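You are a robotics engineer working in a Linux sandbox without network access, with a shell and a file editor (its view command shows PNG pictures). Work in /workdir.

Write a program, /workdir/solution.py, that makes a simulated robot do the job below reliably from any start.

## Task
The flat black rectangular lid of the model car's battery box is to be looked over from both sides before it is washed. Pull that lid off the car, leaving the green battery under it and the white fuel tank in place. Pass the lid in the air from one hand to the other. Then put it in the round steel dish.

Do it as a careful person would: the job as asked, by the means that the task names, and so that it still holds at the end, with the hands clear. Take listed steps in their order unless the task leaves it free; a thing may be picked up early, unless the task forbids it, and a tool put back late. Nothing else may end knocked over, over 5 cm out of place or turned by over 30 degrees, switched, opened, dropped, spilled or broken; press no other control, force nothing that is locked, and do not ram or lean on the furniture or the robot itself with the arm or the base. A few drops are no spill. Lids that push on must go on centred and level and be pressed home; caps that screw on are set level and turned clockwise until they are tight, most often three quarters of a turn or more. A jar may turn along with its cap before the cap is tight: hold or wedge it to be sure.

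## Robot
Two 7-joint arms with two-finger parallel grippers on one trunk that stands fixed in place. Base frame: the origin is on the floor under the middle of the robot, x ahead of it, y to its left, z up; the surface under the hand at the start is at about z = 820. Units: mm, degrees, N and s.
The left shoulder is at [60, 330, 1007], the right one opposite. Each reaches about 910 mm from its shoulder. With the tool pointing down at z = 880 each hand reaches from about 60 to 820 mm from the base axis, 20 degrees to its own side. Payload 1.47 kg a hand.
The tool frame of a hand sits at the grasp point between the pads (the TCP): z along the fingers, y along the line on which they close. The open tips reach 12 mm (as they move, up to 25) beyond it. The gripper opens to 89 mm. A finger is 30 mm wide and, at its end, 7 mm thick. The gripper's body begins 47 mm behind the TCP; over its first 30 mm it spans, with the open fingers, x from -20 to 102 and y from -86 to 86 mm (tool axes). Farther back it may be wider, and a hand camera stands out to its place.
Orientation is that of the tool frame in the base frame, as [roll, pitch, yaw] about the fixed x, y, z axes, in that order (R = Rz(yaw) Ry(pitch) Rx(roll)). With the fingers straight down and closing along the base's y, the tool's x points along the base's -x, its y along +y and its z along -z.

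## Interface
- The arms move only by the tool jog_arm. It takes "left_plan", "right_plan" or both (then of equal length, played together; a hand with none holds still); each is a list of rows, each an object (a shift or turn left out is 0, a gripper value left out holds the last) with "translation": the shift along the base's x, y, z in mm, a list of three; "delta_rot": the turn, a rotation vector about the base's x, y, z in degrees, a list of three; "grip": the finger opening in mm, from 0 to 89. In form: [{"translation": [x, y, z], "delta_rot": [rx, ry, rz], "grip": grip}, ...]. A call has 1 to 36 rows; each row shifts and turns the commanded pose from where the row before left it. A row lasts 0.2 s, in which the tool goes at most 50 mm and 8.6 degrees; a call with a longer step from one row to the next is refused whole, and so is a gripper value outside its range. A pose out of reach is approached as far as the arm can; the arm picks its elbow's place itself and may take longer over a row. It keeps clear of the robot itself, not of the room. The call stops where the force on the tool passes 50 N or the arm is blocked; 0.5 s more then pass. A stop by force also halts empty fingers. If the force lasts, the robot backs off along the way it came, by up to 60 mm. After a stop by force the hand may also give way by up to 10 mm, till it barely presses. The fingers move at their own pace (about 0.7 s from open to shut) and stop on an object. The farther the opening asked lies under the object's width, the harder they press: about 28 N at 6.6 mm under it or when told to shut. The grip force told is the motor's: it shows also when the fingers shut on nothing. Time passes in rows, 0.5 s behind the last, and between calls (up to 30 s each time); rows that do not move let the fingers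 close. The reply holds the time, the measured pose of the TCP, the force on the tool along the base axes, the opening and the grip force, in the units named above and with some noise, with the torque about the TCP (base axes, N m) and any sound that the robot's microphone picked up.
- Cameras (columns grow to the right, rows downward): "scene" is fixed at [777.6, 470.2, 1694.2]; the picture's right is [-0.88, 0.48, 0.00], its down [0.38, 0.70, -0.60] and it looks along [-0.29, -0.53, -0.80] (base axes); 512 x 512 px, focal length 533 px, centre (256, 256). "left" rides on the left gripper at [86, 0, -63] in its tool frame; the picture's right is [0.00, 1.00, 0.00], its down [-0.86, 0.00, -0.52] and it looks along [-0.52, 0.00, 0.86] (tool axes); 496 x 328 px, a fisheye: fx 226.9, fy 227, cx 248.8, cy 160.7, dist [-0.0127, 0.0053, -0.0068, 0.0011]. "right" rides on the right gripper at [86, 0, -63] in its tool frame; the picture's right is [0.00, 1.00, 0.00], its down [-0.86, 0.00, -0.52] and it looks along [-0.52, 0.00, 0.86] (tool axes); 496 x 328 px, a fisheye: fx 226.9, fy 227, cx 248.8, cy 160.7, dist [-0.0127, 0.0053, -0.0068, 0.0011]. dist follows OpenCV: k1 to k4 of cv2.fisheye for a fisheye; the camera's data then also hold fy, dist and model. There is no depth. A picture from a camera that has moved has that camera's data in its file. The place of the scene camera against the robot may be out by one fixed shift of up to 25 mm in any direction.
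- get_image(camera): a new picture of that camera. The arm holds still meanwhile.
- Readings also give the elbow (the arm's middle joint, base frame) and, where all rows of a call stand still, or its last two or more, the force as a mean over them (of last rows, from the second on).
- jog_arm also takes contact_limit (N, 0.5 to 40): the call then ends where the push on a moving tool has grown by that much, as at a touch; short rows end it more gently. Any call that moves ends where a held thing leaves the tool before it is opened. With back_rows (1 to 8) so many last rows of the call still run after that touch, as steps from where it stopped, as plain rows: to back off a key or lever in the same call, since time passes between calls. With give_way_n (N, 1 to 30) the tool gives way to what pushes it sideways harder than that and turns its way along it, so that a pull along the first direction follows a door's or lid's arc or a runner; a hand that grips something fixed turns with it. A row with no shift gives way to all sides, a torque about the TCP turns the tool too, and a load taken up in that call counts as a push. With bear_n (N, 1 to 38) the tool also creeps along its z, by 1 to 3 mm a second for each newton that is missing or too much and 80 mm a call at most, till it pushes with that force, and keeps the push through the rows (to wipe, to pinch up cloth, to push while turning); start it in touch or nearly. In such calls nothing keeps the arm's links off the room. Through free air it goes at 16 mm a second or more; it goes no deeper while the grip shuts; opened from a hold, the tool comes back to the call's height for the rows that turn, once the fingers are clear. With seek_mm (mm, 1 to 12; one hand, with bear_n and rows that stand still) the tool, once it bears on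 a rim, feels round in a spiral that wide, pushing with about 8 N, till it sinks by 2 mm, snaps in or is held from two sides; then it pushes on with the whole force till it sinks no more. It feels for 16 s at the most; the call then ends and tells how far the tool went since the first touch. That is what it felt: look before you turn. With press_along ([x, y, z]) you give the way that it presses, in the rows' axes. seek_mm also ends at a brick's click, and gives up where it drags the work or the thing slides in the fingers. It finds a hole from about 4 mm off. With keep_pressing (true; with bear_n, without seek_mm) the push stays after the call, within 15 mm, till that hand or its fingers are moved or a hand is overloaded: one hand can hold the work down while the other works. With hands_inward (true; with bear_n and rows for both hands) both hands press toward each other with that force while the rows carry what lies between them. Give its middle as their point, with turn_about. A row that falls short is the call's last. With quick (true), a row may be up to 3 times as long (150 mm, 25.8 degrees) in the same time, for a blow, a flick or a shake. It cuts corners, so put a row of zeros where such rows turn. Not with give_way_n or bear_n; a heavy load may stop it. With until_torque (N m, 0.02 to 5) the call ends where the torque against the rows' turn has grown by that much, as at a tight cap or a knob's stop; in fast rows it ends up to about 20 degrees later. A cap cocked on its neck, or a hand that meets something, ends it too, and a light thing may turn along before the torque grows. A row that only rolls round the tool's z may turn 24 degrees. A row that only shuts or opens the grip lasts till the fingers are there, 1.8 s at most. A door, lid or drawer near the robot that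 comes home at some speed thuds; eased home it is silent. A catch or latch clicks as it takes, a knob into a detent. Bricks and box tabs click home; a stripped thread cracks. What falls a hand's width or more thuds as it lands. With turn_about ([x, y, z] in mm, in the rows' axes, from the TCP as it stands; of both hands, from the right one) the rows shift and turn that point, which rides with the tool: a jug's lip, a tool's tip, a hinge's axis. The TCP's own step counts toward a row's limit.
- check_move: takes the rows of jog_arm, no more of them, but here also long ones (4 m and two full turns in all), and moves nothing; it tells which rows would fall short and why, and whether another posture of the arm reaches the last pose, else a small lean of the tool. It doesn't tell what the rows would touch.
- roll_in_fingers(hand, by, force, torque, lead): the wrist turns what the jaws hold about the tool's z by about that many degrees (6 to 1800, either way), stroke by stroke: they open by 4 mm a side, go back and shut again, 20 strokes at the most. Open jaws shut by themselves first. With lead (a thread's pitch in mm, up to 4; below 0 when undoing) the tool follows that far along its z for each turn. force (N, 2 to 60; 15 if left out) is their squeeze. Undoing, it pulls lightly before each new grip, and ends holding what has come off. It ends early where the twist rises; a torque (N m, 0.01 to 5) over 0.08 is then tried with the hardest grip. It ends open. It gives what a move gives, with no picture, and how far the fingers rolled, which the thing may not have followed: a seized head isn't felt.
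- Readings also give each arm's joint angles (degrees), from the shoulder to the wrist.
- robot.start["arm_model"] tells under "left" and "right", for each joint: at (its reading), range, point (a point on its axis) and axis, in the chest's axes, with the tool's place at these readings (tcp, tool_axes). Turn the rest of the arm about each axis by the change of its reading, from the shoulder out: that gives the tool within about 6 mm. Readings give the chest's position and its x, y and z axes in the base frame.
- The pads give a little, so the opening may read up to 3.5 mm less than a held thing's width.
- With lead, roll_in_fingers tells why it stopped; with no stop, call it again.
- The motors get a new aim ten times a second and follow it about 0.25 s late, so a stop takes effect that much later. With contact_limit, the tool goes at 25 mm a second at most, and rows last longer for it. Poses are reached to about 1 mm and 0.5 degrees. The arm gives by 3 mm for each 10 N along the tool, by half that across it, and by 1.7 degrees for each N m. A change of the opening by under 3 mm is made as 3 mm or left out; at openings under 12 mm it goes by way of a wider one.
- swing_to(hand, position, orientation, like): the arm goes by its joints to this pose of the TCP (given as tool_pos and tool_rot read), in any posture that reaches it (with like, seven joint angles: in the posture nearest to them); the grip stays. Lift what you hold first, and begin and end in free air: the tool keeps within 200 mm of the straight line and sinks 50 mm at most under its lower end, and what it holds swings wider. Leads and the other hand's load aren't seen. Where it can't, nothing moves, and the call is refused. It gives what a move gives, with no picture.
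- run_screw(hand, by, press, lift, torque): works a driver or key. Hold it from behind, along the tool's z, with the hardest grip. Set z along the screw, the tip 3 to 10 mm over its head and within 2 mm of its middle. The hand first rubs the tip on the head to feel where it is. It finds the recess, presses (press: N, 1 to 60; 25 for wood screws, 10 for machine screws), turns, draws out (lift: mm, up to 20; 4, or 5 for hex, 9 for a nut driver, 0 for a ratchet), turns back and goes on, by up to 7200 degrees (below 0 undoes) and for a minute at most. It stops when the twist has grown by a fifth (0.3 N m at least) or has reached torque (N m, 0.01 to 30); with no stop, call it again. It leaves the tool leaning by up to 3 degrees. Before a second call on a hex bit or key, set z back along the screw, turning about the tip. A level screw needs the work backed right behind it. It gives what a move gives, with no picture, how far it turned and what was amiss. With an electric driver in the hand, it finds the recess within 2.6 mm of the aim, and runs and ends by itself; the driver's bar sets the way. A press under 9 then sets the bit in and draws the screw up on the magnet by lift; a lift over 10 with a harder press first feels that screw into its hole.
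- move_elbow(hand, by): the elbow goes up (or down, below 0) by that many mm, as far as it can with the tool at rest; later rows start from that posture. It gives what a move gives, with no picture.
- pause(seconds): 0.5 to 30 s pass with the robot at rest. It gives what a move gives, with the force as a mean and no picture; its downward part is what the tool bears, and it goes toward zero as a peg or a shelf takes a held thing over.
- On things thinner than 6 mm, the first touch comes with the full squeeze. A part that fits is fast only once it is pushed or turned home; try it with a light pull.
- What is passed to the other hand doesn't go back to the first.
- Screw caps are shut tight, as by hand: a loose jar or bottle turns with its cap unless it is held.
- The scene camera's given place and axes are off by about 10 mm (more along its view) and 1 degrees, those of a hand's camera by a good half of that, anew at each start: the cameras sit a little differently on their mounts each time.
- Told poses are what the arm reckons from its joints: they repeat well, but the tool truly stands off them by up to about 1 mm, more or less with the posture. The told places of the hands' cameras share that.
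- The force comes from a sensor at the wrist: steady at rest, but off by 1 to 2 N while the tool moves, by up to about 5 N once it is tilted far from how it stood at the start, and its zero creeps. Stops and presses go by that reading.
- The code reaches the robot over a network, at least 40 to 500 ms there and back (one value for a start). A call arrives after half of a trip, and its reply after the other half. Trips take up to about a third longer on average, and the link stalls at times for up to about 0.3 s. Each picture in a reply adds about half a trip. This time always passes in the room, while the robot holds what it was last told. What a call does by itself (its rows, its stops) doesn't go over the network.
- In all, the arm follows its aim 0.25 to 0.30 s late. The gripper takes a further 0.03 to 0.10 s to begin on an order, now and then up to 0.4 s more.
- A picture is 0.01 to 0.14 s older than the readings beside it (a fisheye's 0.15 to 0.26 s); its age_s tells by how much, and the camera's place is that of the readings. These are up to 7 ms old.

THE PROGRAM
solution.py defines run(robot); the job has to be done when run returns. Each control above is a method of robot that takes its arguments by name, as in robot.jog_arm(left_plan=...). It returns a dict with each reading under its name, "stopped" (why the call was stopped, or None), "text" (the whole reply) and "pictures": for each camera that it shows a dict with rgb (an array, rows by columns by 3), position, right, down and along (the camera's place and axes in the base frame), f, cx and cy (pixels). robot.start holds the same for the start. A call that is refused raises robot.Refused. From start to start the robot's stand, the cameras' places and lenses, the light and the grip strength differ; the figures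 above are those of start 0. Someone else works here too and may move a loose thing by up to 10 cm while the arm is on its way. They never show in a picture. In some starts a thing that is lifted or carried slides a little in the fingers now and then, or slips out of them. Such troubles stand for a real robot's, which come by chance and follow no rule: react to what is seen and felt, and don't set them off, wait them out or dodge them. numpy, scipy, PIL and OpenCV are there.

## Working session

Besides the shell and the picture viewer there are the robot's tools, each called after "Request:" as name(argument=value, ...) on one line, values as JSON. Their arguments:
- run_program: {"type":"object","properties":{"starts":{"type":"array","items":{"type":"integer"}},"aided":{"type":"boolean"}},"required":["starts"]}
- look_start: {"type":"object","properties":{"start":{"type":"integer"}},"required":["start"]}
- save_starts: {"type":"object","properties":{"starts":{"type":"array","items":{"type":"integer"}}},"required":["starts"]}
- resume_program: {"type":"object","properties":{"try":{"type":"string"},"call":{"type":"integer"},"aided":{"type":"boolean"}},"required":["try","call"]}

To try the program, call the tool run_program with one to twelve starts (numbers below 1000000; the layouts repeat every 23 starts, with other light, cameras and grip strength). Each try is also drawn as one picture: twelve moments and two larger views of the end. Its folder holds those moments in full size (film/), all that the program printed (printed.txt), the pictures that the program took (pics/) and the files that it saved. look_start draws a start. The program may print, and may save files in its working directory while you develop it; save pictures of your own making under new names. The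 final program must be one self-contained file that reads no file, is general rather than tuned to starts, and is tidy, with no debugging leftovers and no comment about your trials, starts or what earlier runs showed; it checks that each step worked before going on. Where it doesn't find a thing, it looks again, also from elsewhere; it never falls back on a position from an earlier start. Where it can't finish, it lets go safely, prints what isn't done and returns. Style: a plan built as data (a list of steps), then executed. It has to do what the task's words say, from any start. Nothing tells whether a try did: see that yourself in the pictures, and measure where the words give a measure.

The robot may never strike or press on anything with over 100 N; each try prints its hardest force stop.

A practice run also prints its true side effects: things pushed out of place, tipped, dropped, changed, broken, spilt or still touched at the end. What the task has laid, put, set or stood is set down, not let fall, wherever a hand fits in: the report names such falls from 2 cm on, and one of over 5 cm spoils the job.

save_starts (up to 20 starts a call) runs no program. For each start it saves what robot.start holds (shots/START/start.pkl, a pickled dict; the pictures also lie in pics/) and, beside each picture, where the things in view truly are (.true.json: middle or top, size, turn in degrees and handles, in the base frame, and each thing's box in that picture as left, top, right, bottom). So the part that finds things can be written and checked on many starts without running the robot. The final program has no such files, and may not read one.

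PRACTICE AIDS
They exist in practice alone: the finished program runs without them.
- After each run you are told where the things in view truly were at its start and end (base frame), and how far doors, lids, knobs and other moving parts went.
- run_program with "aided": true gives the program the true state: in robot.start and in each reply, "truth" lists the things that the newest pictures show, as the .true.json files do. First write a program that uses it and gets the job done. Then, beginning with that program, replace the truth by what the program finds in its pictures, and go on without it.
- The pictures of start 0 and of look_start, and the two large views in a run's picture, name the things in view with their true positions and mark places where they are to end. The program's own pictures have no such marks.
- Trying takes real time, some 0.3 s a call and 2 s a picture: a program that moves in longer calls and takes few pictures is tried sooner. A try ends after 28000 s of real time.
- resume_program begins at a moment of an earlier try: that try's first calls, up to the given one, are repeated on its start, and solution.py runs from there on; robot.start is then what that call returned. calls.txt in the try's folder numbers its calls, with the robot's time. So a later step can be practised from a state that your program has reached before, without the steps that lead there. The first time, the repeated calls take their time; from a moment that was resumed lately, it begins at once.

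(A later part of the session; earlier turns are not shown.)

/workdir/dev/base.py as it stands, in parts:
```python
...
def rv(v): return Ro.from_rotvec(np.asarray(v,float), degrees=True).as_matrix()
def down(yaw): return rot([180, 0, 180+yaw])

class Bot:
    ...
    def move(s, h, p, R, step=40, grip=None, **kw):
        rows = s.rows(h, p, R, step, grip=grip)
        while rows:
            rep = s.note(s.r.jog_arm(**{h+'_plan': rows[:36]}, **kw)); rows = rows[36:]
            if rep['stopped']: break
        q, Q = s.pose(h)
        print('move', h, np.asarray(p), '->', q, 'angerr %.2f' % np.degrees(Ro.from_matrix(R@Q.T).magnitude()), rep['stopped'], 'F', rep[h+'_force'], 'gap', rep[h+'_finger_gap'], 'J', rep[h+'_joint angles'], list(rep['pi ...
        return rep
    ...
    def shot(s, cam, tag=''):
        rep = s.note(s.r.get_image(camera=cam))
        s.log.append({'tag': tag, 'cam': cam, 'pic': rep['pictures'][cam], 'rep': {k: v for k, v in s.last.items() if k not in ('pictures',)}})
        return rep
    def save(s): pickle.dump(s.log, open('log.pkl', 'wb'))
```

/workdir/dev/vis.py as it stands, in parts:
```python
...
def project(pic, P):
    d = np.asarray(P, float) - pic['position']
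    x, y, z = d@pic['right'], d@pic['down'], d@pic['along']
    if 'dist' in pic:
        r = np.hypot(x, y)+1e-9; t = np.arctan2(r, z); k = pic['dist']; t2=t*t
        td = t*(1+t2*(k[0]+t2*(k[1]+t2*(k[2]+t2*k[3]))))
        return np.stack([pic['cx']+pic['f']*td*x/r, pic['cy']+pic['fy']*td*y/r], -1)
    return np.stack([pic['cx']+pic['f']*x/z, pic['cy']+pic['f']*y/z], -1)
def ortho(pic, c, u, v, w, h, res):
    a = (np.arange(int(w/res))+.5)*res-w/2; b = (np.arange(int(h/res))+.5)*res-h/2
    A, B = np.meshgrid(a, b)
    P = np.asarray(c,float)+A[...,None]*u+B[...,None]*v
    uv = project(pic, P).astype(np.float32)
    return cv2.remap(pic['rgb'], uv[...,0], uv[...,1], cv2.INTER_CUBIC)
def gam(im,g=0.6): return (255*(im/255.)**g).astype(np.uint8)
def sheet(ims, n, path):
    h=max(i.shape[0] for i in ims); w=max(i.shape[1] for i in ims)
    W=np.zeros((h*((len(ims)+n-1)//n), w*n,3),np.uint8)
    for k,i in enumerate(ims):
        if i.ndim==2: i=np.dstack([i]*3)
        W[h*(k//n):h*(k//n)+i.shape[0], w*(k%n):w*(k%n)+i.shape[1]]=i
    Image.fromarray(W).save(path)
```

View /workdir/view/a.png

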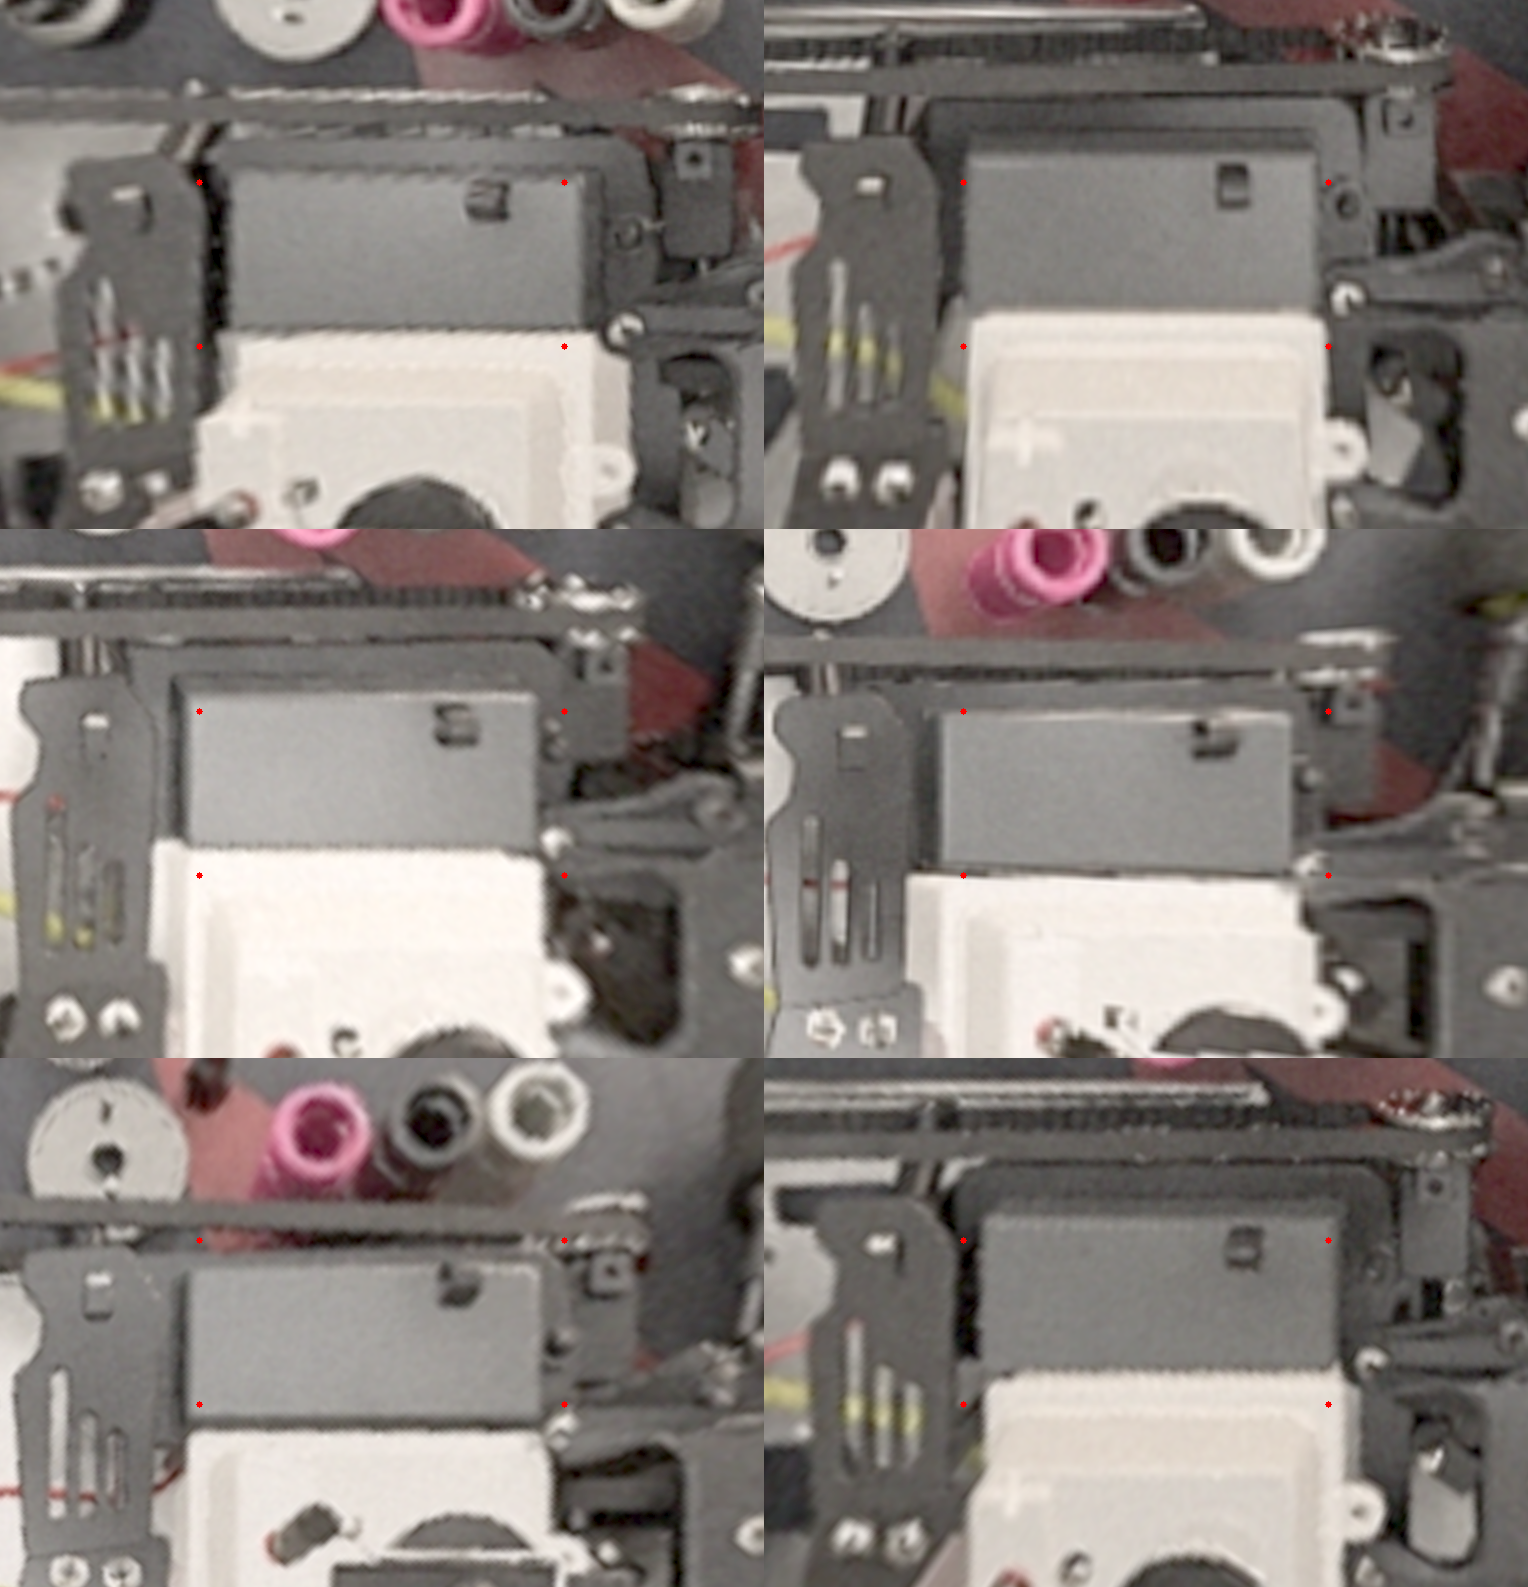

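```bash
cd /workdir; cat > dev/ba.py <<'E'
import sys; sys.path.insert(0,'dev')
from vis import *
from scipy.optimize import least_squares
def rays(pic, uv):
    uv=np.asarray(uv,float)
    x=(uv[...,0]-pic['cx'])/pic['f']; y=(uv[...,1]-pic['cy'])/pic.get('fy',pic['f'])
    if 'dist' in pic:
        td=np.hypot(x,y)+1e-12; t=td.copy(); k=pic['dist']
        for _ in range(6):
            t2=t*t; t=td/(1+t2*(k[0]+t2*(k[1]+t2*(k[2]+t2*k[3]))))
        s=np.sin(t)/td; d=np.stack([x*s,y*s,np.cos(t)],-1)
    else:
        d=np.stack([x,y,np.ones_like(x)],-1); d/=np.linalg.norm(d,axis=-1,keepdims=True)
    return d@np.array([pic['right'],pic['down'],pic['along']])
def corrected(pic, e):
    A=np.array([pic['right'],pic['down'],pic['along']]).T
    B=A@Ro.from_rotvec(e[3:6],degrees=True).as_matrix()
    q=dict(pic); q['position']=pic['position']+A@e[:3]; q['right'],q['down'],q['along']=B.T
    if len(e)>6:
        q['f']=pic['f']*(1+e[6]/100); q['fy']=pic['fy']*(1+e[6]/100)
    return q
def tri(p1,d1,p2,d2):
    w=p1-p2; b=(d1*d2).sum(-1); d=(d1*w).sum(-1); e=(d2*w).sum(-1)
    den=1-b*b+1e-9; s=(b*e-d)/den; t=(e-b*d)/den
    return (p1+s[:,None]*d1+p2+t[:,None]*d2)/2
def matches(pics,c,size=260,res=0.5):
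    sift=cv2.SIFT_create(3000,contrastThreshold=0.02); F=[]
    ex,ey=np.array([0,1.,0]),np.array([1.,0,0])
    for p in pics:
        g=cv2.cvtColor(gam(ortho(p,c,ex,ey,size,size,res)),cv2.COLOR_RGB2GRAY)
        k,d=sift.detectAndCompute(g,None)
        xy=np.array([q.pt for q in k]); P=c+((xy[:,:1]+.5)*res-size/2)*ex+((xy[:,1:]+.5)*res-size/2)*ey
        F.append((project(p,P),d,P))
    M=[]
    for i in range(len(pics)):
        for j in range(i):
            m=cv2.BFMatcher().knnMatch(F[i][1],F[j][1],k=2)
            m=[(a.queryIdx,a.trainIdx) for a,b in m if a.distance<.75*b.distance]
            if not m: continue
            a,b=np.array(m).T
            ok=np.linalg.norm(F[i][2][a]-F[j][2][b],axis=1)<60
            M.append((i,j,F[i][0][a[ok]],F[j][0][b[ok]]))
    return M
def calib(pics,M,n=6,sig=None):
    sig=np.array([5,5,5,1,1,1,2.])[:n]
    def res(e):
        Q=[corrected(p,e) for p in pics]; out=[]
        for i,j,a,b in M:
            d1,d2=rays(Q[i],a),rays(Q[j],b); t=Q[i]['position']-Q[j]['position']; t/=np.linalg.norm(t)
            r=(np.cross(d1,d2)@t)/np.sqrt((np.cross(t,d1)**2).sum(1)+(np.cross(t,d2)**2).sum(1)+1e-9)
            out.append(r*227)
        return np.concatenate(out+[.3*e/sig])
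    e=np.zeros(n)
    for fs in (3,1,.4):
        r=least_squares(res,e,loss='cauchy',f_scale=fs); e=r.x
    J=r.jac; cov=np.linalg.inv(J.T@J)*.3**2
    print('n',len(r.fun),'med',np.median(abs(r.fun)),'e',e,'sd',np.sqrt(np.diag(cov)))
    return e
if __name__=='__main__':
    L=pickle.load(open(sys.argv[1],'rb')); pics=[e['pic'] for e in L if e['cam']=='left']
    M=matches(pics,np.array([667,60,850.]))
    print([(i,j,len(a)) for i,j,a,b in M])
    calib(pics,M); calib(pics,M,7)
E
python3 dev/ba.py runs/004_start0/log.pkl
```

```text
[(1, 0, 187), (2, 0, 69), (2, 1, 176), (3, 0, 149), (3, 1, 195), (3, 2, 68), (4, 0, 131), (4, 1, 71), (4, 2, 55), (4, 3, 104), (5, 0, 89), (5, 1, 79), (5, 2, 41), (5, 3, 102), (5, 4, 271), (6, 0, 48), (6, 1, 26), (6, 2, 36), (6, 3, 35), (6, 4, 76), (6, 5, 96), (7, 0, 38), (7, 1, 36), (7, 2, 37), (7, 3, 34), (7, 4, 49), (7, 5, 47), (7, 6, 89), (8, 0, 40), (8, 1, 39), (8, 2, 44), (8, 3, 32), (8, 4, 42), (8, 5, 23), (8, 6, 29), (8, 7, 81)]
n 2770 med 0.44396958034064415 e [-5.41 -6.75 20.49  0.2   2.09 -2.49] sd [1.65 2.18 3.56 0.03 0.6  0.99]
n 2771 med 0.00825633245613714 e [     0.03   3907.22  -6443.49     30.57     -0.        0.   144700.14] sd [     4.95   1976.06   3347.65      0.2       0.27      0.96 101027.9 ]
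```

```bash
cd /workdir; cat > dev/ex2.py <<'E'
def run(robot):
    b = Bot(robot)
    lid = b.truth['battery box lid']; c = np.array(lid['centre']); c[2] = 866
    a = np.radians(-57); u = -np.array([np.cos(a), np.sin(a), 0]); v = np.array([-np.sin(a), np.cos(a), 0])
    h = 'left'
    b.move('right', [330,-300,1150], down(0))
    b.move(h, c+[0,0,130], down(33))
    b.shot(h, 'first')
    # du, dv, dz, yaw, lean about u, lean about v
    for du,dv,dz,yaw,lu,lv in [(0,0,80,33,0,0),(0,40,70,33,0,0),(30,40,70,33,0,0),(-30,40,70,33,0,0),(0,0,55,33,0,0),(25,0,55,33,0,0),(-25,0,55,33,0,0),(0,-30,55,33,-20,0),(0,-30,50,33,-35,0),
                               (0,20,60,33,15,0),(0,0,60,33,0,20),(0,0,60,33,0,-20),(0,0,60,75,0,0),(0,0,60,123,0,0),(30,0,60,123,0,0),(0,-25,60,123,0,0),(0,-25,60,123,-20,0),(0,0,60,170,0,0),
                               (0,0,60,213,0,0),(0,-30,55,213,0,0),(0,-30,55,213,-15,0),(0,-30,55,213,-30,0),(25,-30,55,213,-30,0),(-25,-30,55,213,-30,0),(0,-45,40,213,-30,0),(0,0,60,260,0,0),(0,0,60,303,0,0),(-30,0,60,303,0,0)]:
        R = rv(u*lu+v*lv)@down(yaw)
        b.move(h, c+du*u+dv*v+[0,0,dz], R)
        b.shot(h, str((du,dv,dz,yaw,lu,lv)))
    b.shot('scene')
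    b.save()
E
cat dev/base.py dev/ex2.py > solution.py
```

```text
(no output)
```

Request:
run_program(starts=[0], aided=true)

```text
start 0: the program ran to its end; ended at 76 s after 60 calls; force stops 0; side effects: none; picture: runs/005_start0/film.png
truly, at the start (base frame, mm): model car middle [691.0, 78.0, 880.0], turned -57.0 degrees; battery box lid middle [667.0, 60.0, 860.0], turned -57.0 degrees; steel parts dish middle [450.0, -50.0, 832.0], turned -90.0 degrees; clutch shoe middle [617.0, -54.0, 822.0], turned -51.0 degrees; clutch shoe middle [619.0, -28.0, 822.0], turned -54.0 degrees; clutch nut middle [619.0, 4.0, 830.0], turned -80.0 degrees; front foam wheel middle [566.0, 123.0, 850.0], turned -57.0 degrees; exhaust coupler middle [605.0, 65.0, 833.0], turned -90.0 degrees; front left steering knuckle middle [574.0, 128.0, 850.0], turned to -0.0 degrees (shut -18.0, open 18.0); exhaust coupler middle [617.0, 50.0, 833.0], turned -90.0 degrees; exhaust coupler middle [631.0, 33.0, 833.0], turned -90.0 degrees; nitro engine middle [652.0, -237.0, 865.0], turned -110.0 degrees; flywheel middle [645.0, -4.0, 826.0], turned -54.0 degrees; front belt pulley middle [621.0, 87.0, 842.0], turned to 1.4 degrees (shut 0.0, open 360.0); clutch bell middle [672.0, -42.0, 833.0], turned -90.0 degrees
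truly, at the end (base frame, mm): model car middle [691.0, 78.0, 880.0], turned -57.0 degrees; battery box lid middle [667.0, 60.0, 860.0], turned -57.0 degrees; steel parts dish middle [450.0, -50.0, 832.0], turned -90.0 degrees; tank lid middle [701.0, 95.0, 877.0], turned to -0.0 degrees (shut 0.0, open 85.0); fuel tank middle [700.0, 83.0, 861.0], turned -57.0 degrees; exhaust coupler middle [631.0, 33.0, 833.0], turned -90.0 degrees; rear belt pulley middle [717.0, -43.0, 852.0], turned to 1.9 degrees (shut 0.0, open 360.0); exhaust coupler middle [617.0, 50.0, 833.0], turned -90.0 degrees; front belt pulley middle [621.0, 87.0, 842.0], turned to 1.4 degrees (shut 0.0, open 360.0); flywheel middle [645.0, -4.0, 826.0], turned -54.0 degrees; brake lever middle [783.0, -5.0, 879.0], turned to -0.0 degrees (shut 0.0, open 25.0); clutch bell middle [672.0, -42.0, 833.0], turned -90.0 degrees; clutch nut middle [619.0, 4.0, 830.0], turned -80.0 degrees; receiver switch middle [746.0, 119.0, 857.0], slid to 0.0 (shut 0.0, open 6.0); exhaust coupler middle [605.0, 65.0, 833.0], turned -90.0 degrees; spur gear middle [785.0, 7.0, 852.0], turned to 1.9 degrees (shut 0.0, open 360.0)
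truly, parts that move: front left steering knuckle turns from -18 (shut) to 18 (open) degrees: -0 at the start, -0 to -0 on the way, -0 at the end; front belt pulley turns from 0 (shut) to 360 (open) degrees: 1.4 at the start, 1.4 to 1.4 on the way, 1.4 at the end; tank lid turns from 0 (shut) to 85 (open) degrees: -0 at the start, -0 to -0 on the way, -0 at the end; front left tie rod turns from -20 (shut) to 20 (open) degrees: 0 at the start, 0 to 0 on the way, 0 at the end; brake lever turns from 0 (shut) to 25 (open) degrees: -0 at the start, -0 to -0 on the way, -0 at the end; front right tie rod turns from -20 (shut) to 20 (open) degrees: 0 at the start, 0 to 0 on the way, 0 at the end; rear belt pulley turns from 0 (shut) to 360 (open) degrees: 1.9 at the start, 1.9 to 1.9 on the way, 1.9 at the end; front left suspension arm turns from 0 (shut) to 4 (open) degrees: -0 at the start, -0 to -0 on the way, -0 at the end
 [667.  60. 926.] -> [666.7  60.9 924.7] angerr 0.67 None F [0.1, 0.3, 0.4] gap 88.8 J [38.8, 30.9, -22.8, 89.2, 31.3, 49.9, -144.3] []
move left [667.  60. 926.] -> [666.8  59.8 927.2] angerr 0.42 None F [-0.2, 0.4, 0.0] gap 88.8 J [42.9, 46.9, -33.8, 61.5, 24.2, 78.0, -91.9] []
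move left [667.  60. 926.] -> [666.6  60.  925.5] angerr 0.44 None F [0.1, 0.8, 0.1] gap 88.8 J [46.5, 49.3, -41.6, 60.9, 30.5, 79.7, -46.9] []
move left [650.66  85.16 926.  ] -> [650.5  85.4 926.3] angerr 0.50 None F [0.4, 0.4, 0.1] gap 88.8 J [50.0, 42.8, -43.1, 72.9, 29.2, 74.7, -49.7] []
move left [646.03  46.38 926.  ] -> [646.5  47.2 925.4] angerr 0.22 None F [0.0, 0.0, 0.0] gap 88.8 J [50.4, 45.7, -41.4, 67.2, 28.8, 77.0, -45.3] []
move left [646.03  46.38 926.  ] -> [646.4  45.4 926.2] angerr 0.14 None F [0.3, 0.0, 0.0] gap 88.8 J [69.0, 42.6, -52.7, 85.0, 18.5, 56.4, -38.0] []
move left [667.  60. 926.] -> [666.1  61.  925.7] angerr 0.22 None F [0.0, -0.1, -0.1] gap 88.8 J [48.8, 51.0, -47.1, 60.9, 35.2, 81.2, -1.7] []
move left [667.  60. 926.] -> [666.8  58.6 926. ] angerr 0.10 None F [0.1, 0.1, 0.0] gap 88.8 J [51.1, 53.7, -53.5, 59.9, 40.8, 83.2, 39.7] []
move left [641.84  43.66 921.  ] -> [641.5  42.9 921.1] angerr 0.10 None F [0.2, -0.1, 0.1] gap 88.8 J [58.4, 51.2, -56.5, 68.3, 41.3, 80.3, 39.6] []
move left [641.84  43.66 921.  ] -> [641.9  44.6 920.9] angerr 0.22 None F [0.2, -0.2, 0.5] gap 88.8 J [72.4, 50.5, -63.9, 81.7, 35.2, 64.5, 42.3] []
move left [641.84  43.66 921.  ] -> [642.5  44.3 920.7] angerr 0.28 None F [0.2, 0.1, 0.2] gap 88.8 J [84.2, 54.8, -70.8, 91.7, 30.7, 50.8, 48.3] []
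move left [628.22  64.63 921.  ] -> [628.1  64.  921.4] angerr 0.26 None F [0.8, 0.1, 0.1] gap 88.8 J [87.7, 52.2, -72.7, 98.0, 30.1, 48.6, 46.6] []
move left [655.46  22.69 921.  ] -> [655.8  23.1 920.5] angerr 0.22 None F [0.3, 0.3, -0.2] gap 88.8 J [80.5, 57.7, -69.5, 84.1, 31.3, 54.5, 49.9] []
move left [629.26  35.49 906.  ] -> [627.9  35.5 906.9] angerr 0.20 None F [0.4, 0.5, 0.2] gap 88.8 J [86.9, 55.3, -70.9, 94.4, 31.5, 49.4, 49.1] []
move left [667.  60. 926.] -> [667.2  58.4 925.2] angerr 0.47 None F [-0.1, 0.1, 0.5] gap 88.8 J [52.7, 56.5, -59.4, 59.0, 46.4, 85.6, 84.6] []
move left [667.  60. 926.] -> [667.7  61.  925.9] angerr 0.41 None F [0.0, 0.4, 0.2] gap 88.8 J [54.5, 58.8, -65.1, 59.3, 51.0, 87.3, 126.5] []
move left [683.34  34.84 926.  ] -> [683.6  35.2 925.4] angerr 0.41 None F [-0.1, 0.9, -0.2] gap 88.8 J [45.8, 64.1, -61.3, 42.0, 51.8, 92.3, 132.7] []
```

```bash
cd /workdir; cat > dev/ba2.py <<'E'
import sys; sys.path.insert(0,'dev')
from ba import *
def calib2(pics,M,n=6,e0=None):
    sig=np.array([5,5,5,1,1,1,2.])[:n]
    def res(e):
        Q=[corrected(p,e) for p in pics]; out=[]
        for i,j,a,b in M:
            d1,d2=rays(Q[i],a),rays(Q[j],b); p1,p2=Q[i]['position'],Q[j]['position']
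            t=p1-p2; t/=np.linalg.norm(t)
            r=(np.cross(d1,d2)@t)/np.sqrt((np.cross(t,d1)**2).sum(1)+(np.cross(t,d2)**2).sum(1)+1e-9)
            out.append(r*Q[i]['f'])
        return np.concatenate(out+[.3*e/sig])
    e=np.zeros(n) if e0 is None else e0
    for fs in (3,1,.4):
        r=least_squares(res,e,loss='cauchy',f_scale=fs); e=r.x
    J=r.jac; cov=np.linalg.inv(J.T@J)*.3**2
    print('n',len(r.fun),'med',np.median(abs(r.fun)),'e',e,'sd',np.sqrt(np.diag(cov)))
    return e
if __name__=='__main__':
    L=pickle.load(open(sys.argv[1],'rb')); pics=[e['pic'] for e in L if e['cam']=='left']
    sheet([p['rgb'] for p in pics[:12]],3,'view/a.png')
    print([p['age_s'] for p in pics])
    M=[m for m in matches(pics,np.array([667,60,850.])) if len(m[2])>60]
    pickle.dump(M,open('dev/M.pkl','wb'))
    e=calib2(pics,M); calib2(pics,M,7,np.r_[e,0])
E
time python3 dev/ba2.py runs/005_start0/log.pkl
```

```text
[0.233, 0.233, 0.229, 0.215, 0.229, 0.226, 0.231, 0.217, 0.236, 0.209, 0.238, 0.233, 0.229, 0.222, 0.213, 0.229, 0.226, 0.231, 0.215, 0.223, 0.236, 0.21, 0.224, 0.24, 0.236, 0.212, 0.229, 0.213, 0.213]
n 17657 med 0.41210671372903157 e [-1.52  2.41  4.7   0.25  0.61  0.11] sd [0.04 0.04 0.05 0.01 0.01 0.01]
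n 17658 med 0.4103169460608201 e [-1.51  2.44  5.41  0.25  0.61  0.1  -0.38] sd [0.04 0.04 0.13 0.01 0.01 0.01 0.06]
real	0m34.427s
user	1m1.755s
sys	0m0.560s
```

View /workdir/view/a.png

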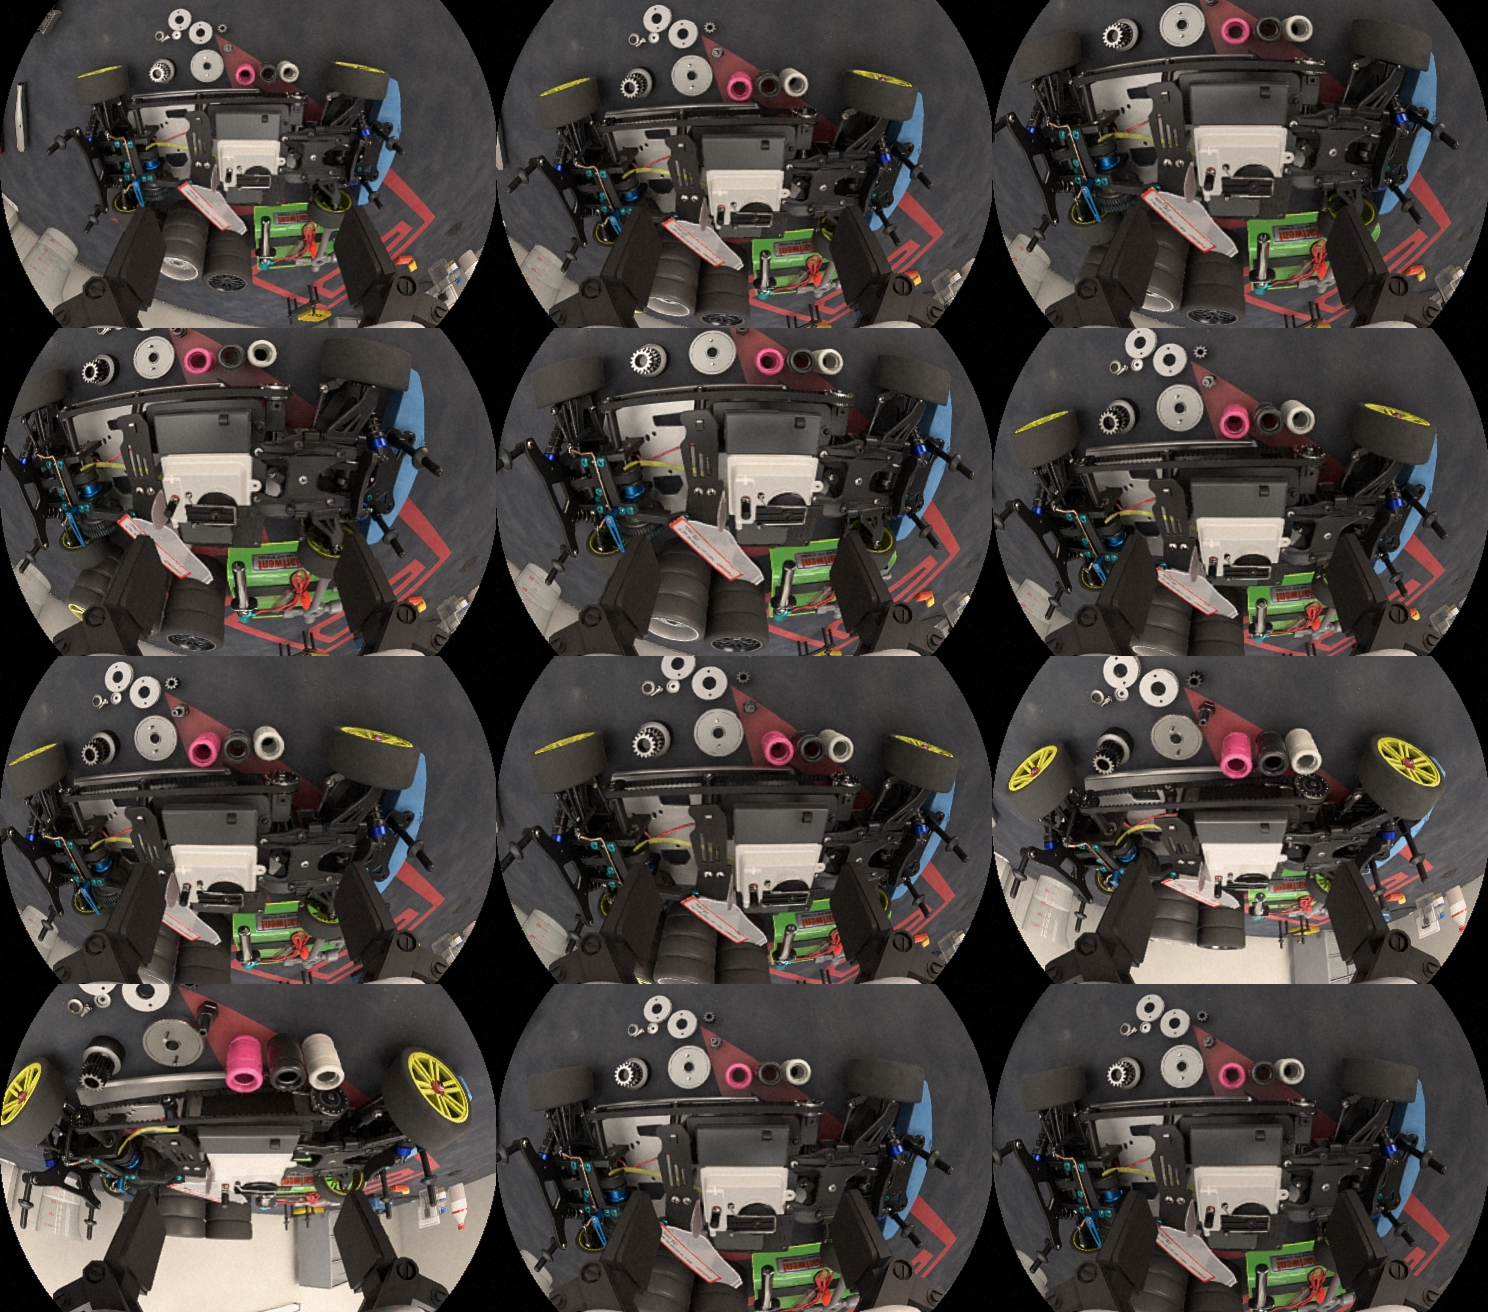

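```bash
cd /workdir; head -16 runs/005_start0/printed.txt | cut -c1-220; cat > dev/hm.py <<'E'
import sys; sys.path.insert(0,'dev')
from ba import *
L=pickle.load(open('runs/005_start0/log.pkl','rb')); pics=[e['pic'] for e in L if e['cam']=='left']
e=np.array([-1.52,2.41,4.7,0.25,0.61,0.11])
Q=[corrected(p,e) for p in pics]
a=np.radians(-57); u=-np.array([np.cos(a),np.sin(a),0]); v=np.array([-np.sin(a),np.cos(a),0])
ims=[]
for i in [2,9,14,19,22,26]:
    im=gam(ortho(Q[i],[667,60,862],u,v,130,90,0.17))
    H,W=im.shape[:2]
    for sx in (-1,1):
        for sy in (-1,1): cv2.circle(im,(int(W/2+sx*31/.17),int(H/2+sy*14/.17)),3,(255,0,0),-1)
    ims.append(im)
sheet(ims,2,'view/a.png')
E
python3 dev/hm.py
```

```text
move right [ 330 -300 1150] -> [ 329.5 -300.  1149.8] angerr 0.10 None F [0.0, 0.6, -0.1] gap 88.8 J [40.8, -40.5, -19.7, 118.4, -12.7, 100.1, -156.6] []
move left [667.  60. 996.] -> [667.6  60.1 996. ] angerr 0.20 None F [0.2, -0.3, 0.2] gap 88.8 J [36.9, 47.4, -29.4, 46.6, 21.2, 89.9, -130.8] []
move left [667.  60. 946.] -> [666.4  59.2 947.2] angerr 0.41 None F [-0.1, 0.1, 0.7] gap 88.8 J [39.5, 45.6, -28.8, 58.3, 20.5, 80.6, -132.4] []
move left [700.55  81.79 936.  ] -> [700.5  81.1 936.4] angerr 0.22 None F [0.2, 0.1, 0.6] gap 88.8 J [32.6, 53.4, -27.0, 45.7, 21.6, 84.3, -133.5] []
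move left [684.21 106.95 936.  ] -> [684.4 107.1 934.6] angerr 0.14 None F [0.2, 0.1, 0.1] gap 88.8 J [37.1, 45.8, -31.3, 61.0, 22.4, 78.5, -137.4] []
move left [716.89  56.63 936.  ] -> [709.7  66.  936.3] angerr 0.22 None F [0.2, 0.4, -0.1] gap 88.8 J [26.5, 65.0, -22.1, 22.6, 20.1, 93.7, -128.8] []
move left [667.  60. 921.] -> [666.4  60.4 921.1] angerr 0.20 None F [0.0, 0.0, 0.1] gap 88.8 J [39.1, 45.0, -26.2, 63.2, 18.9, 75.6, -131.9] []
move left [653.38  80.97 921.  ] -> [652.9  79.9 920.7] angerr 0.54 None F [0.6, -0.2, 0.5] gap 88.8 J [40.5, 40.2, -26.9, 71.4, 17.4, 72.7, -133.1] []
move left [680.62  39.03 921.  ] -> [681.3  41.1 921. ] angerr 0.22 None F [0.4, -0.1, 0.0] gap 88.8 J [35.9, 52.3, -23.9, 49.5, 18.9, 81.3, -129.0] []
move left [641.84  43.66 921.  ] -> [641.8  43.1 921. ] angerr 0.33 None F [0.3, 0.4, 0.2] gap 88.8 J [59.5, 35.6, -36.8, 87.2, 3.6, 53.3, -119.2] []
move left [641.84  43.66 916.  ] -> [642.   43.3 916.4] angerr 0.21 None F [0.4, 0.0, -0.2] gap 88.8 J [71.2, 37.2, -45.7, 95.5, -9.5, 42.8, -105.4] []
move left [683.77  70.89 926.  ] -> [679.9  69.5 925.5] angerr 3.60 None F [0.0, -0.1, -0.2] gap 88.8 J [23.5, 63.0, -17.3, 26.9, 24.1, 98.6, -130.6] []
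move left [667.  60. 926.] -> [678.9  69.6 925.5] angerr 21.96 None F [0.0, 0.3, 0.2] gap 88.8 J [22.6, 66.8, -17.1, 19.4, 23.5, 102.0, -128.9] []
move left [667.  60. 926.] -> [666.7  60.9 924.7] angerr 0.67 None F [0.1, 0.3, 0.4] gap 88.8 J [38.8, 30.9, -22.8, 89.2, 31.3, 49.9, -144.3] []
move left [667.  60. 926.] -> [666.8  59.8 927.2] angerr 0.42 None F [-0.2, 0.4, 0.0] gap 88.8 J [42.9, 46.9, -33.8, 61.5, 24.2, 78.0, -91.9] []
move left [667.  60. 926.] -> [666.6  60.  925.5] angerr 0.44 None F [0.1, 0.8, 0.1] gap 88.8 J [46.5, 49.3, -41.6, 60.9, 30.5, 79.7, -46.9] []
```

View /workdir/view/a.png

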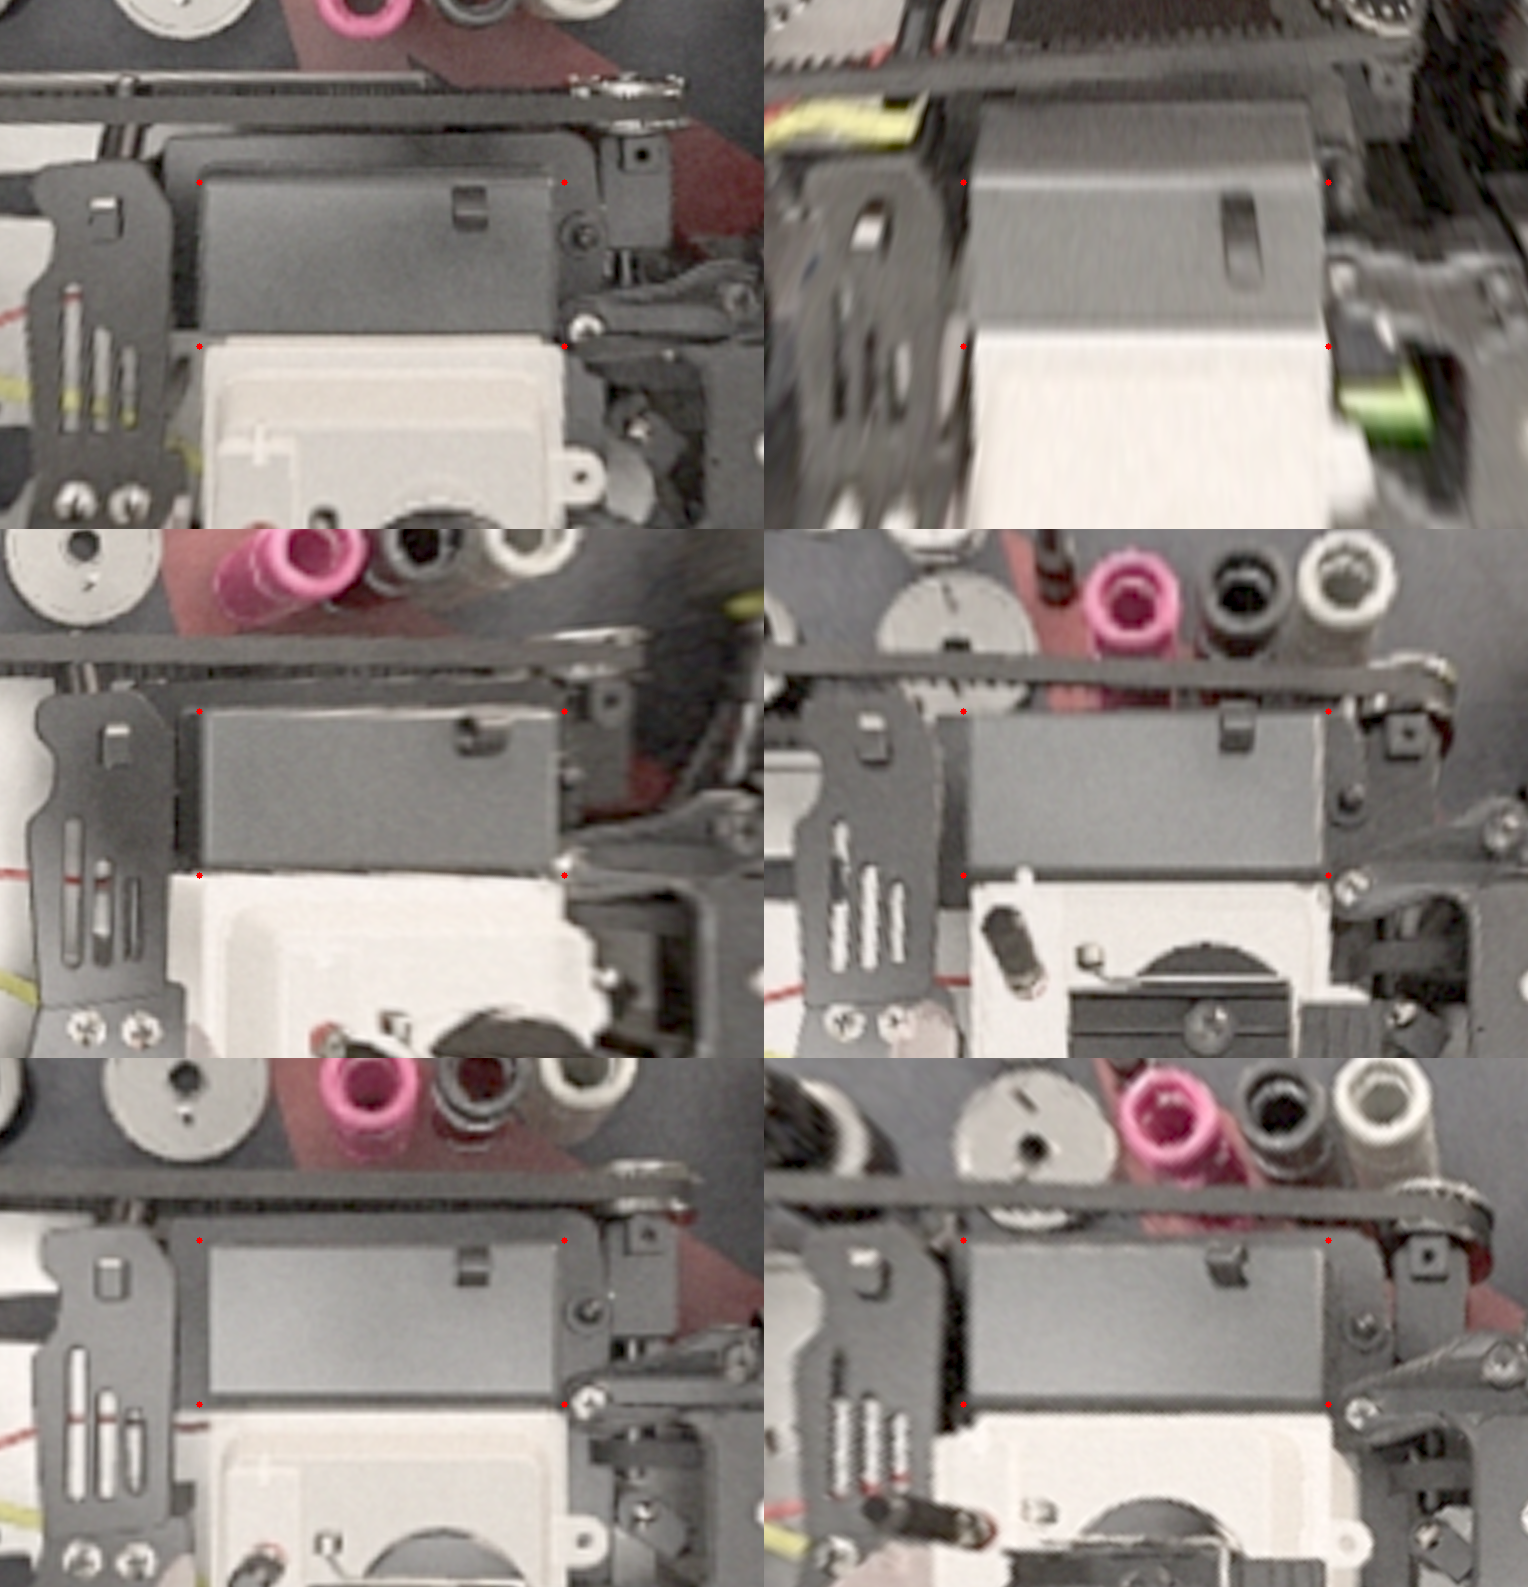

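```bash
cd /workdir; cat > dev/hm.py <<'E'
import sys; sys.path.insert(0,'dev')
from ba import *
L=pickle.load(open('runs/005_start0/log.pkl','rb')); pics=[e['pic'] for e in L if e['cam']=='left']
e=np.array([-1.52,2.41,4.7,0.25,0.61,0.11])
Q=[corrected(p,e) for p in pics]
Q=[q for i,q in enumerate(Q) if i not in (0,8,9,11)]
a=np.radians(-57); u=-np.array([np.cos(a),np.sin(a),0]); v=np.array([-np.sin(a),np.cos(a),0])
res=.4; zs=np.arange(838,896,1.); S=[]; MM=[]
for z in zs:
    G=np.array([np.log(8+ortho(q,[667,60,z],u,v,130,100,res).astype(np.float32).mean(2)) for q in Q])
    H=np.array([cv2.GaussianBlur(g,(0,0),.8)-cv2.GaussianBlur(g,(0,0),3) for g in G])
    N=np.array([h/np.sqrt(cv2.GaussianBlur(h*h,(0,0),3)+.02**2) for h in H])
    m=N.mean(0); S.append(cv2.GaussianBlur(m*m,(0,0),2.5)); MM.append(np.median(G,0))
S=np.array(S); k=S.argmax(0); Z=zs[k]; conf=S.max(0)
import matplotlib; matplotlib.use('Agg'); import matplotlib.pyplot as plt
f,ax=plt.subplots(2,1,figsize=(12,16))
ext=[-65,65,50,-50]
im=ax[0].imshow(np.where(conf>.08,Z,np.nan),extent=ext,cmap='nipy_spectral',vmin=845,vmax=875); plt.colorbar(im,ticks=range(845,876,2))
ax[1].imshow(np.take_along_axis(np.array(MM),k[None],0)[0],extent=ext,cmap='gray')
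for x in ax: x.set_xticks(range(-65,66,5)); x.set_yticks(range(-50,51,5))
plt.tight_layout(); plt.savefig('view/a.png')
E
python3 dev/hm.py
```

```text
Traceback (most recent call last):
  File "/workdir/dev/hm.py", line 15, in <module>
    import matplotlib; matplotlib.use('Agg'); import matplotlib.pyplot as plt
    ^^^^^^^^^^^^^^^^^
ModuleNotFoundError: No module named 'matplotlib'
```

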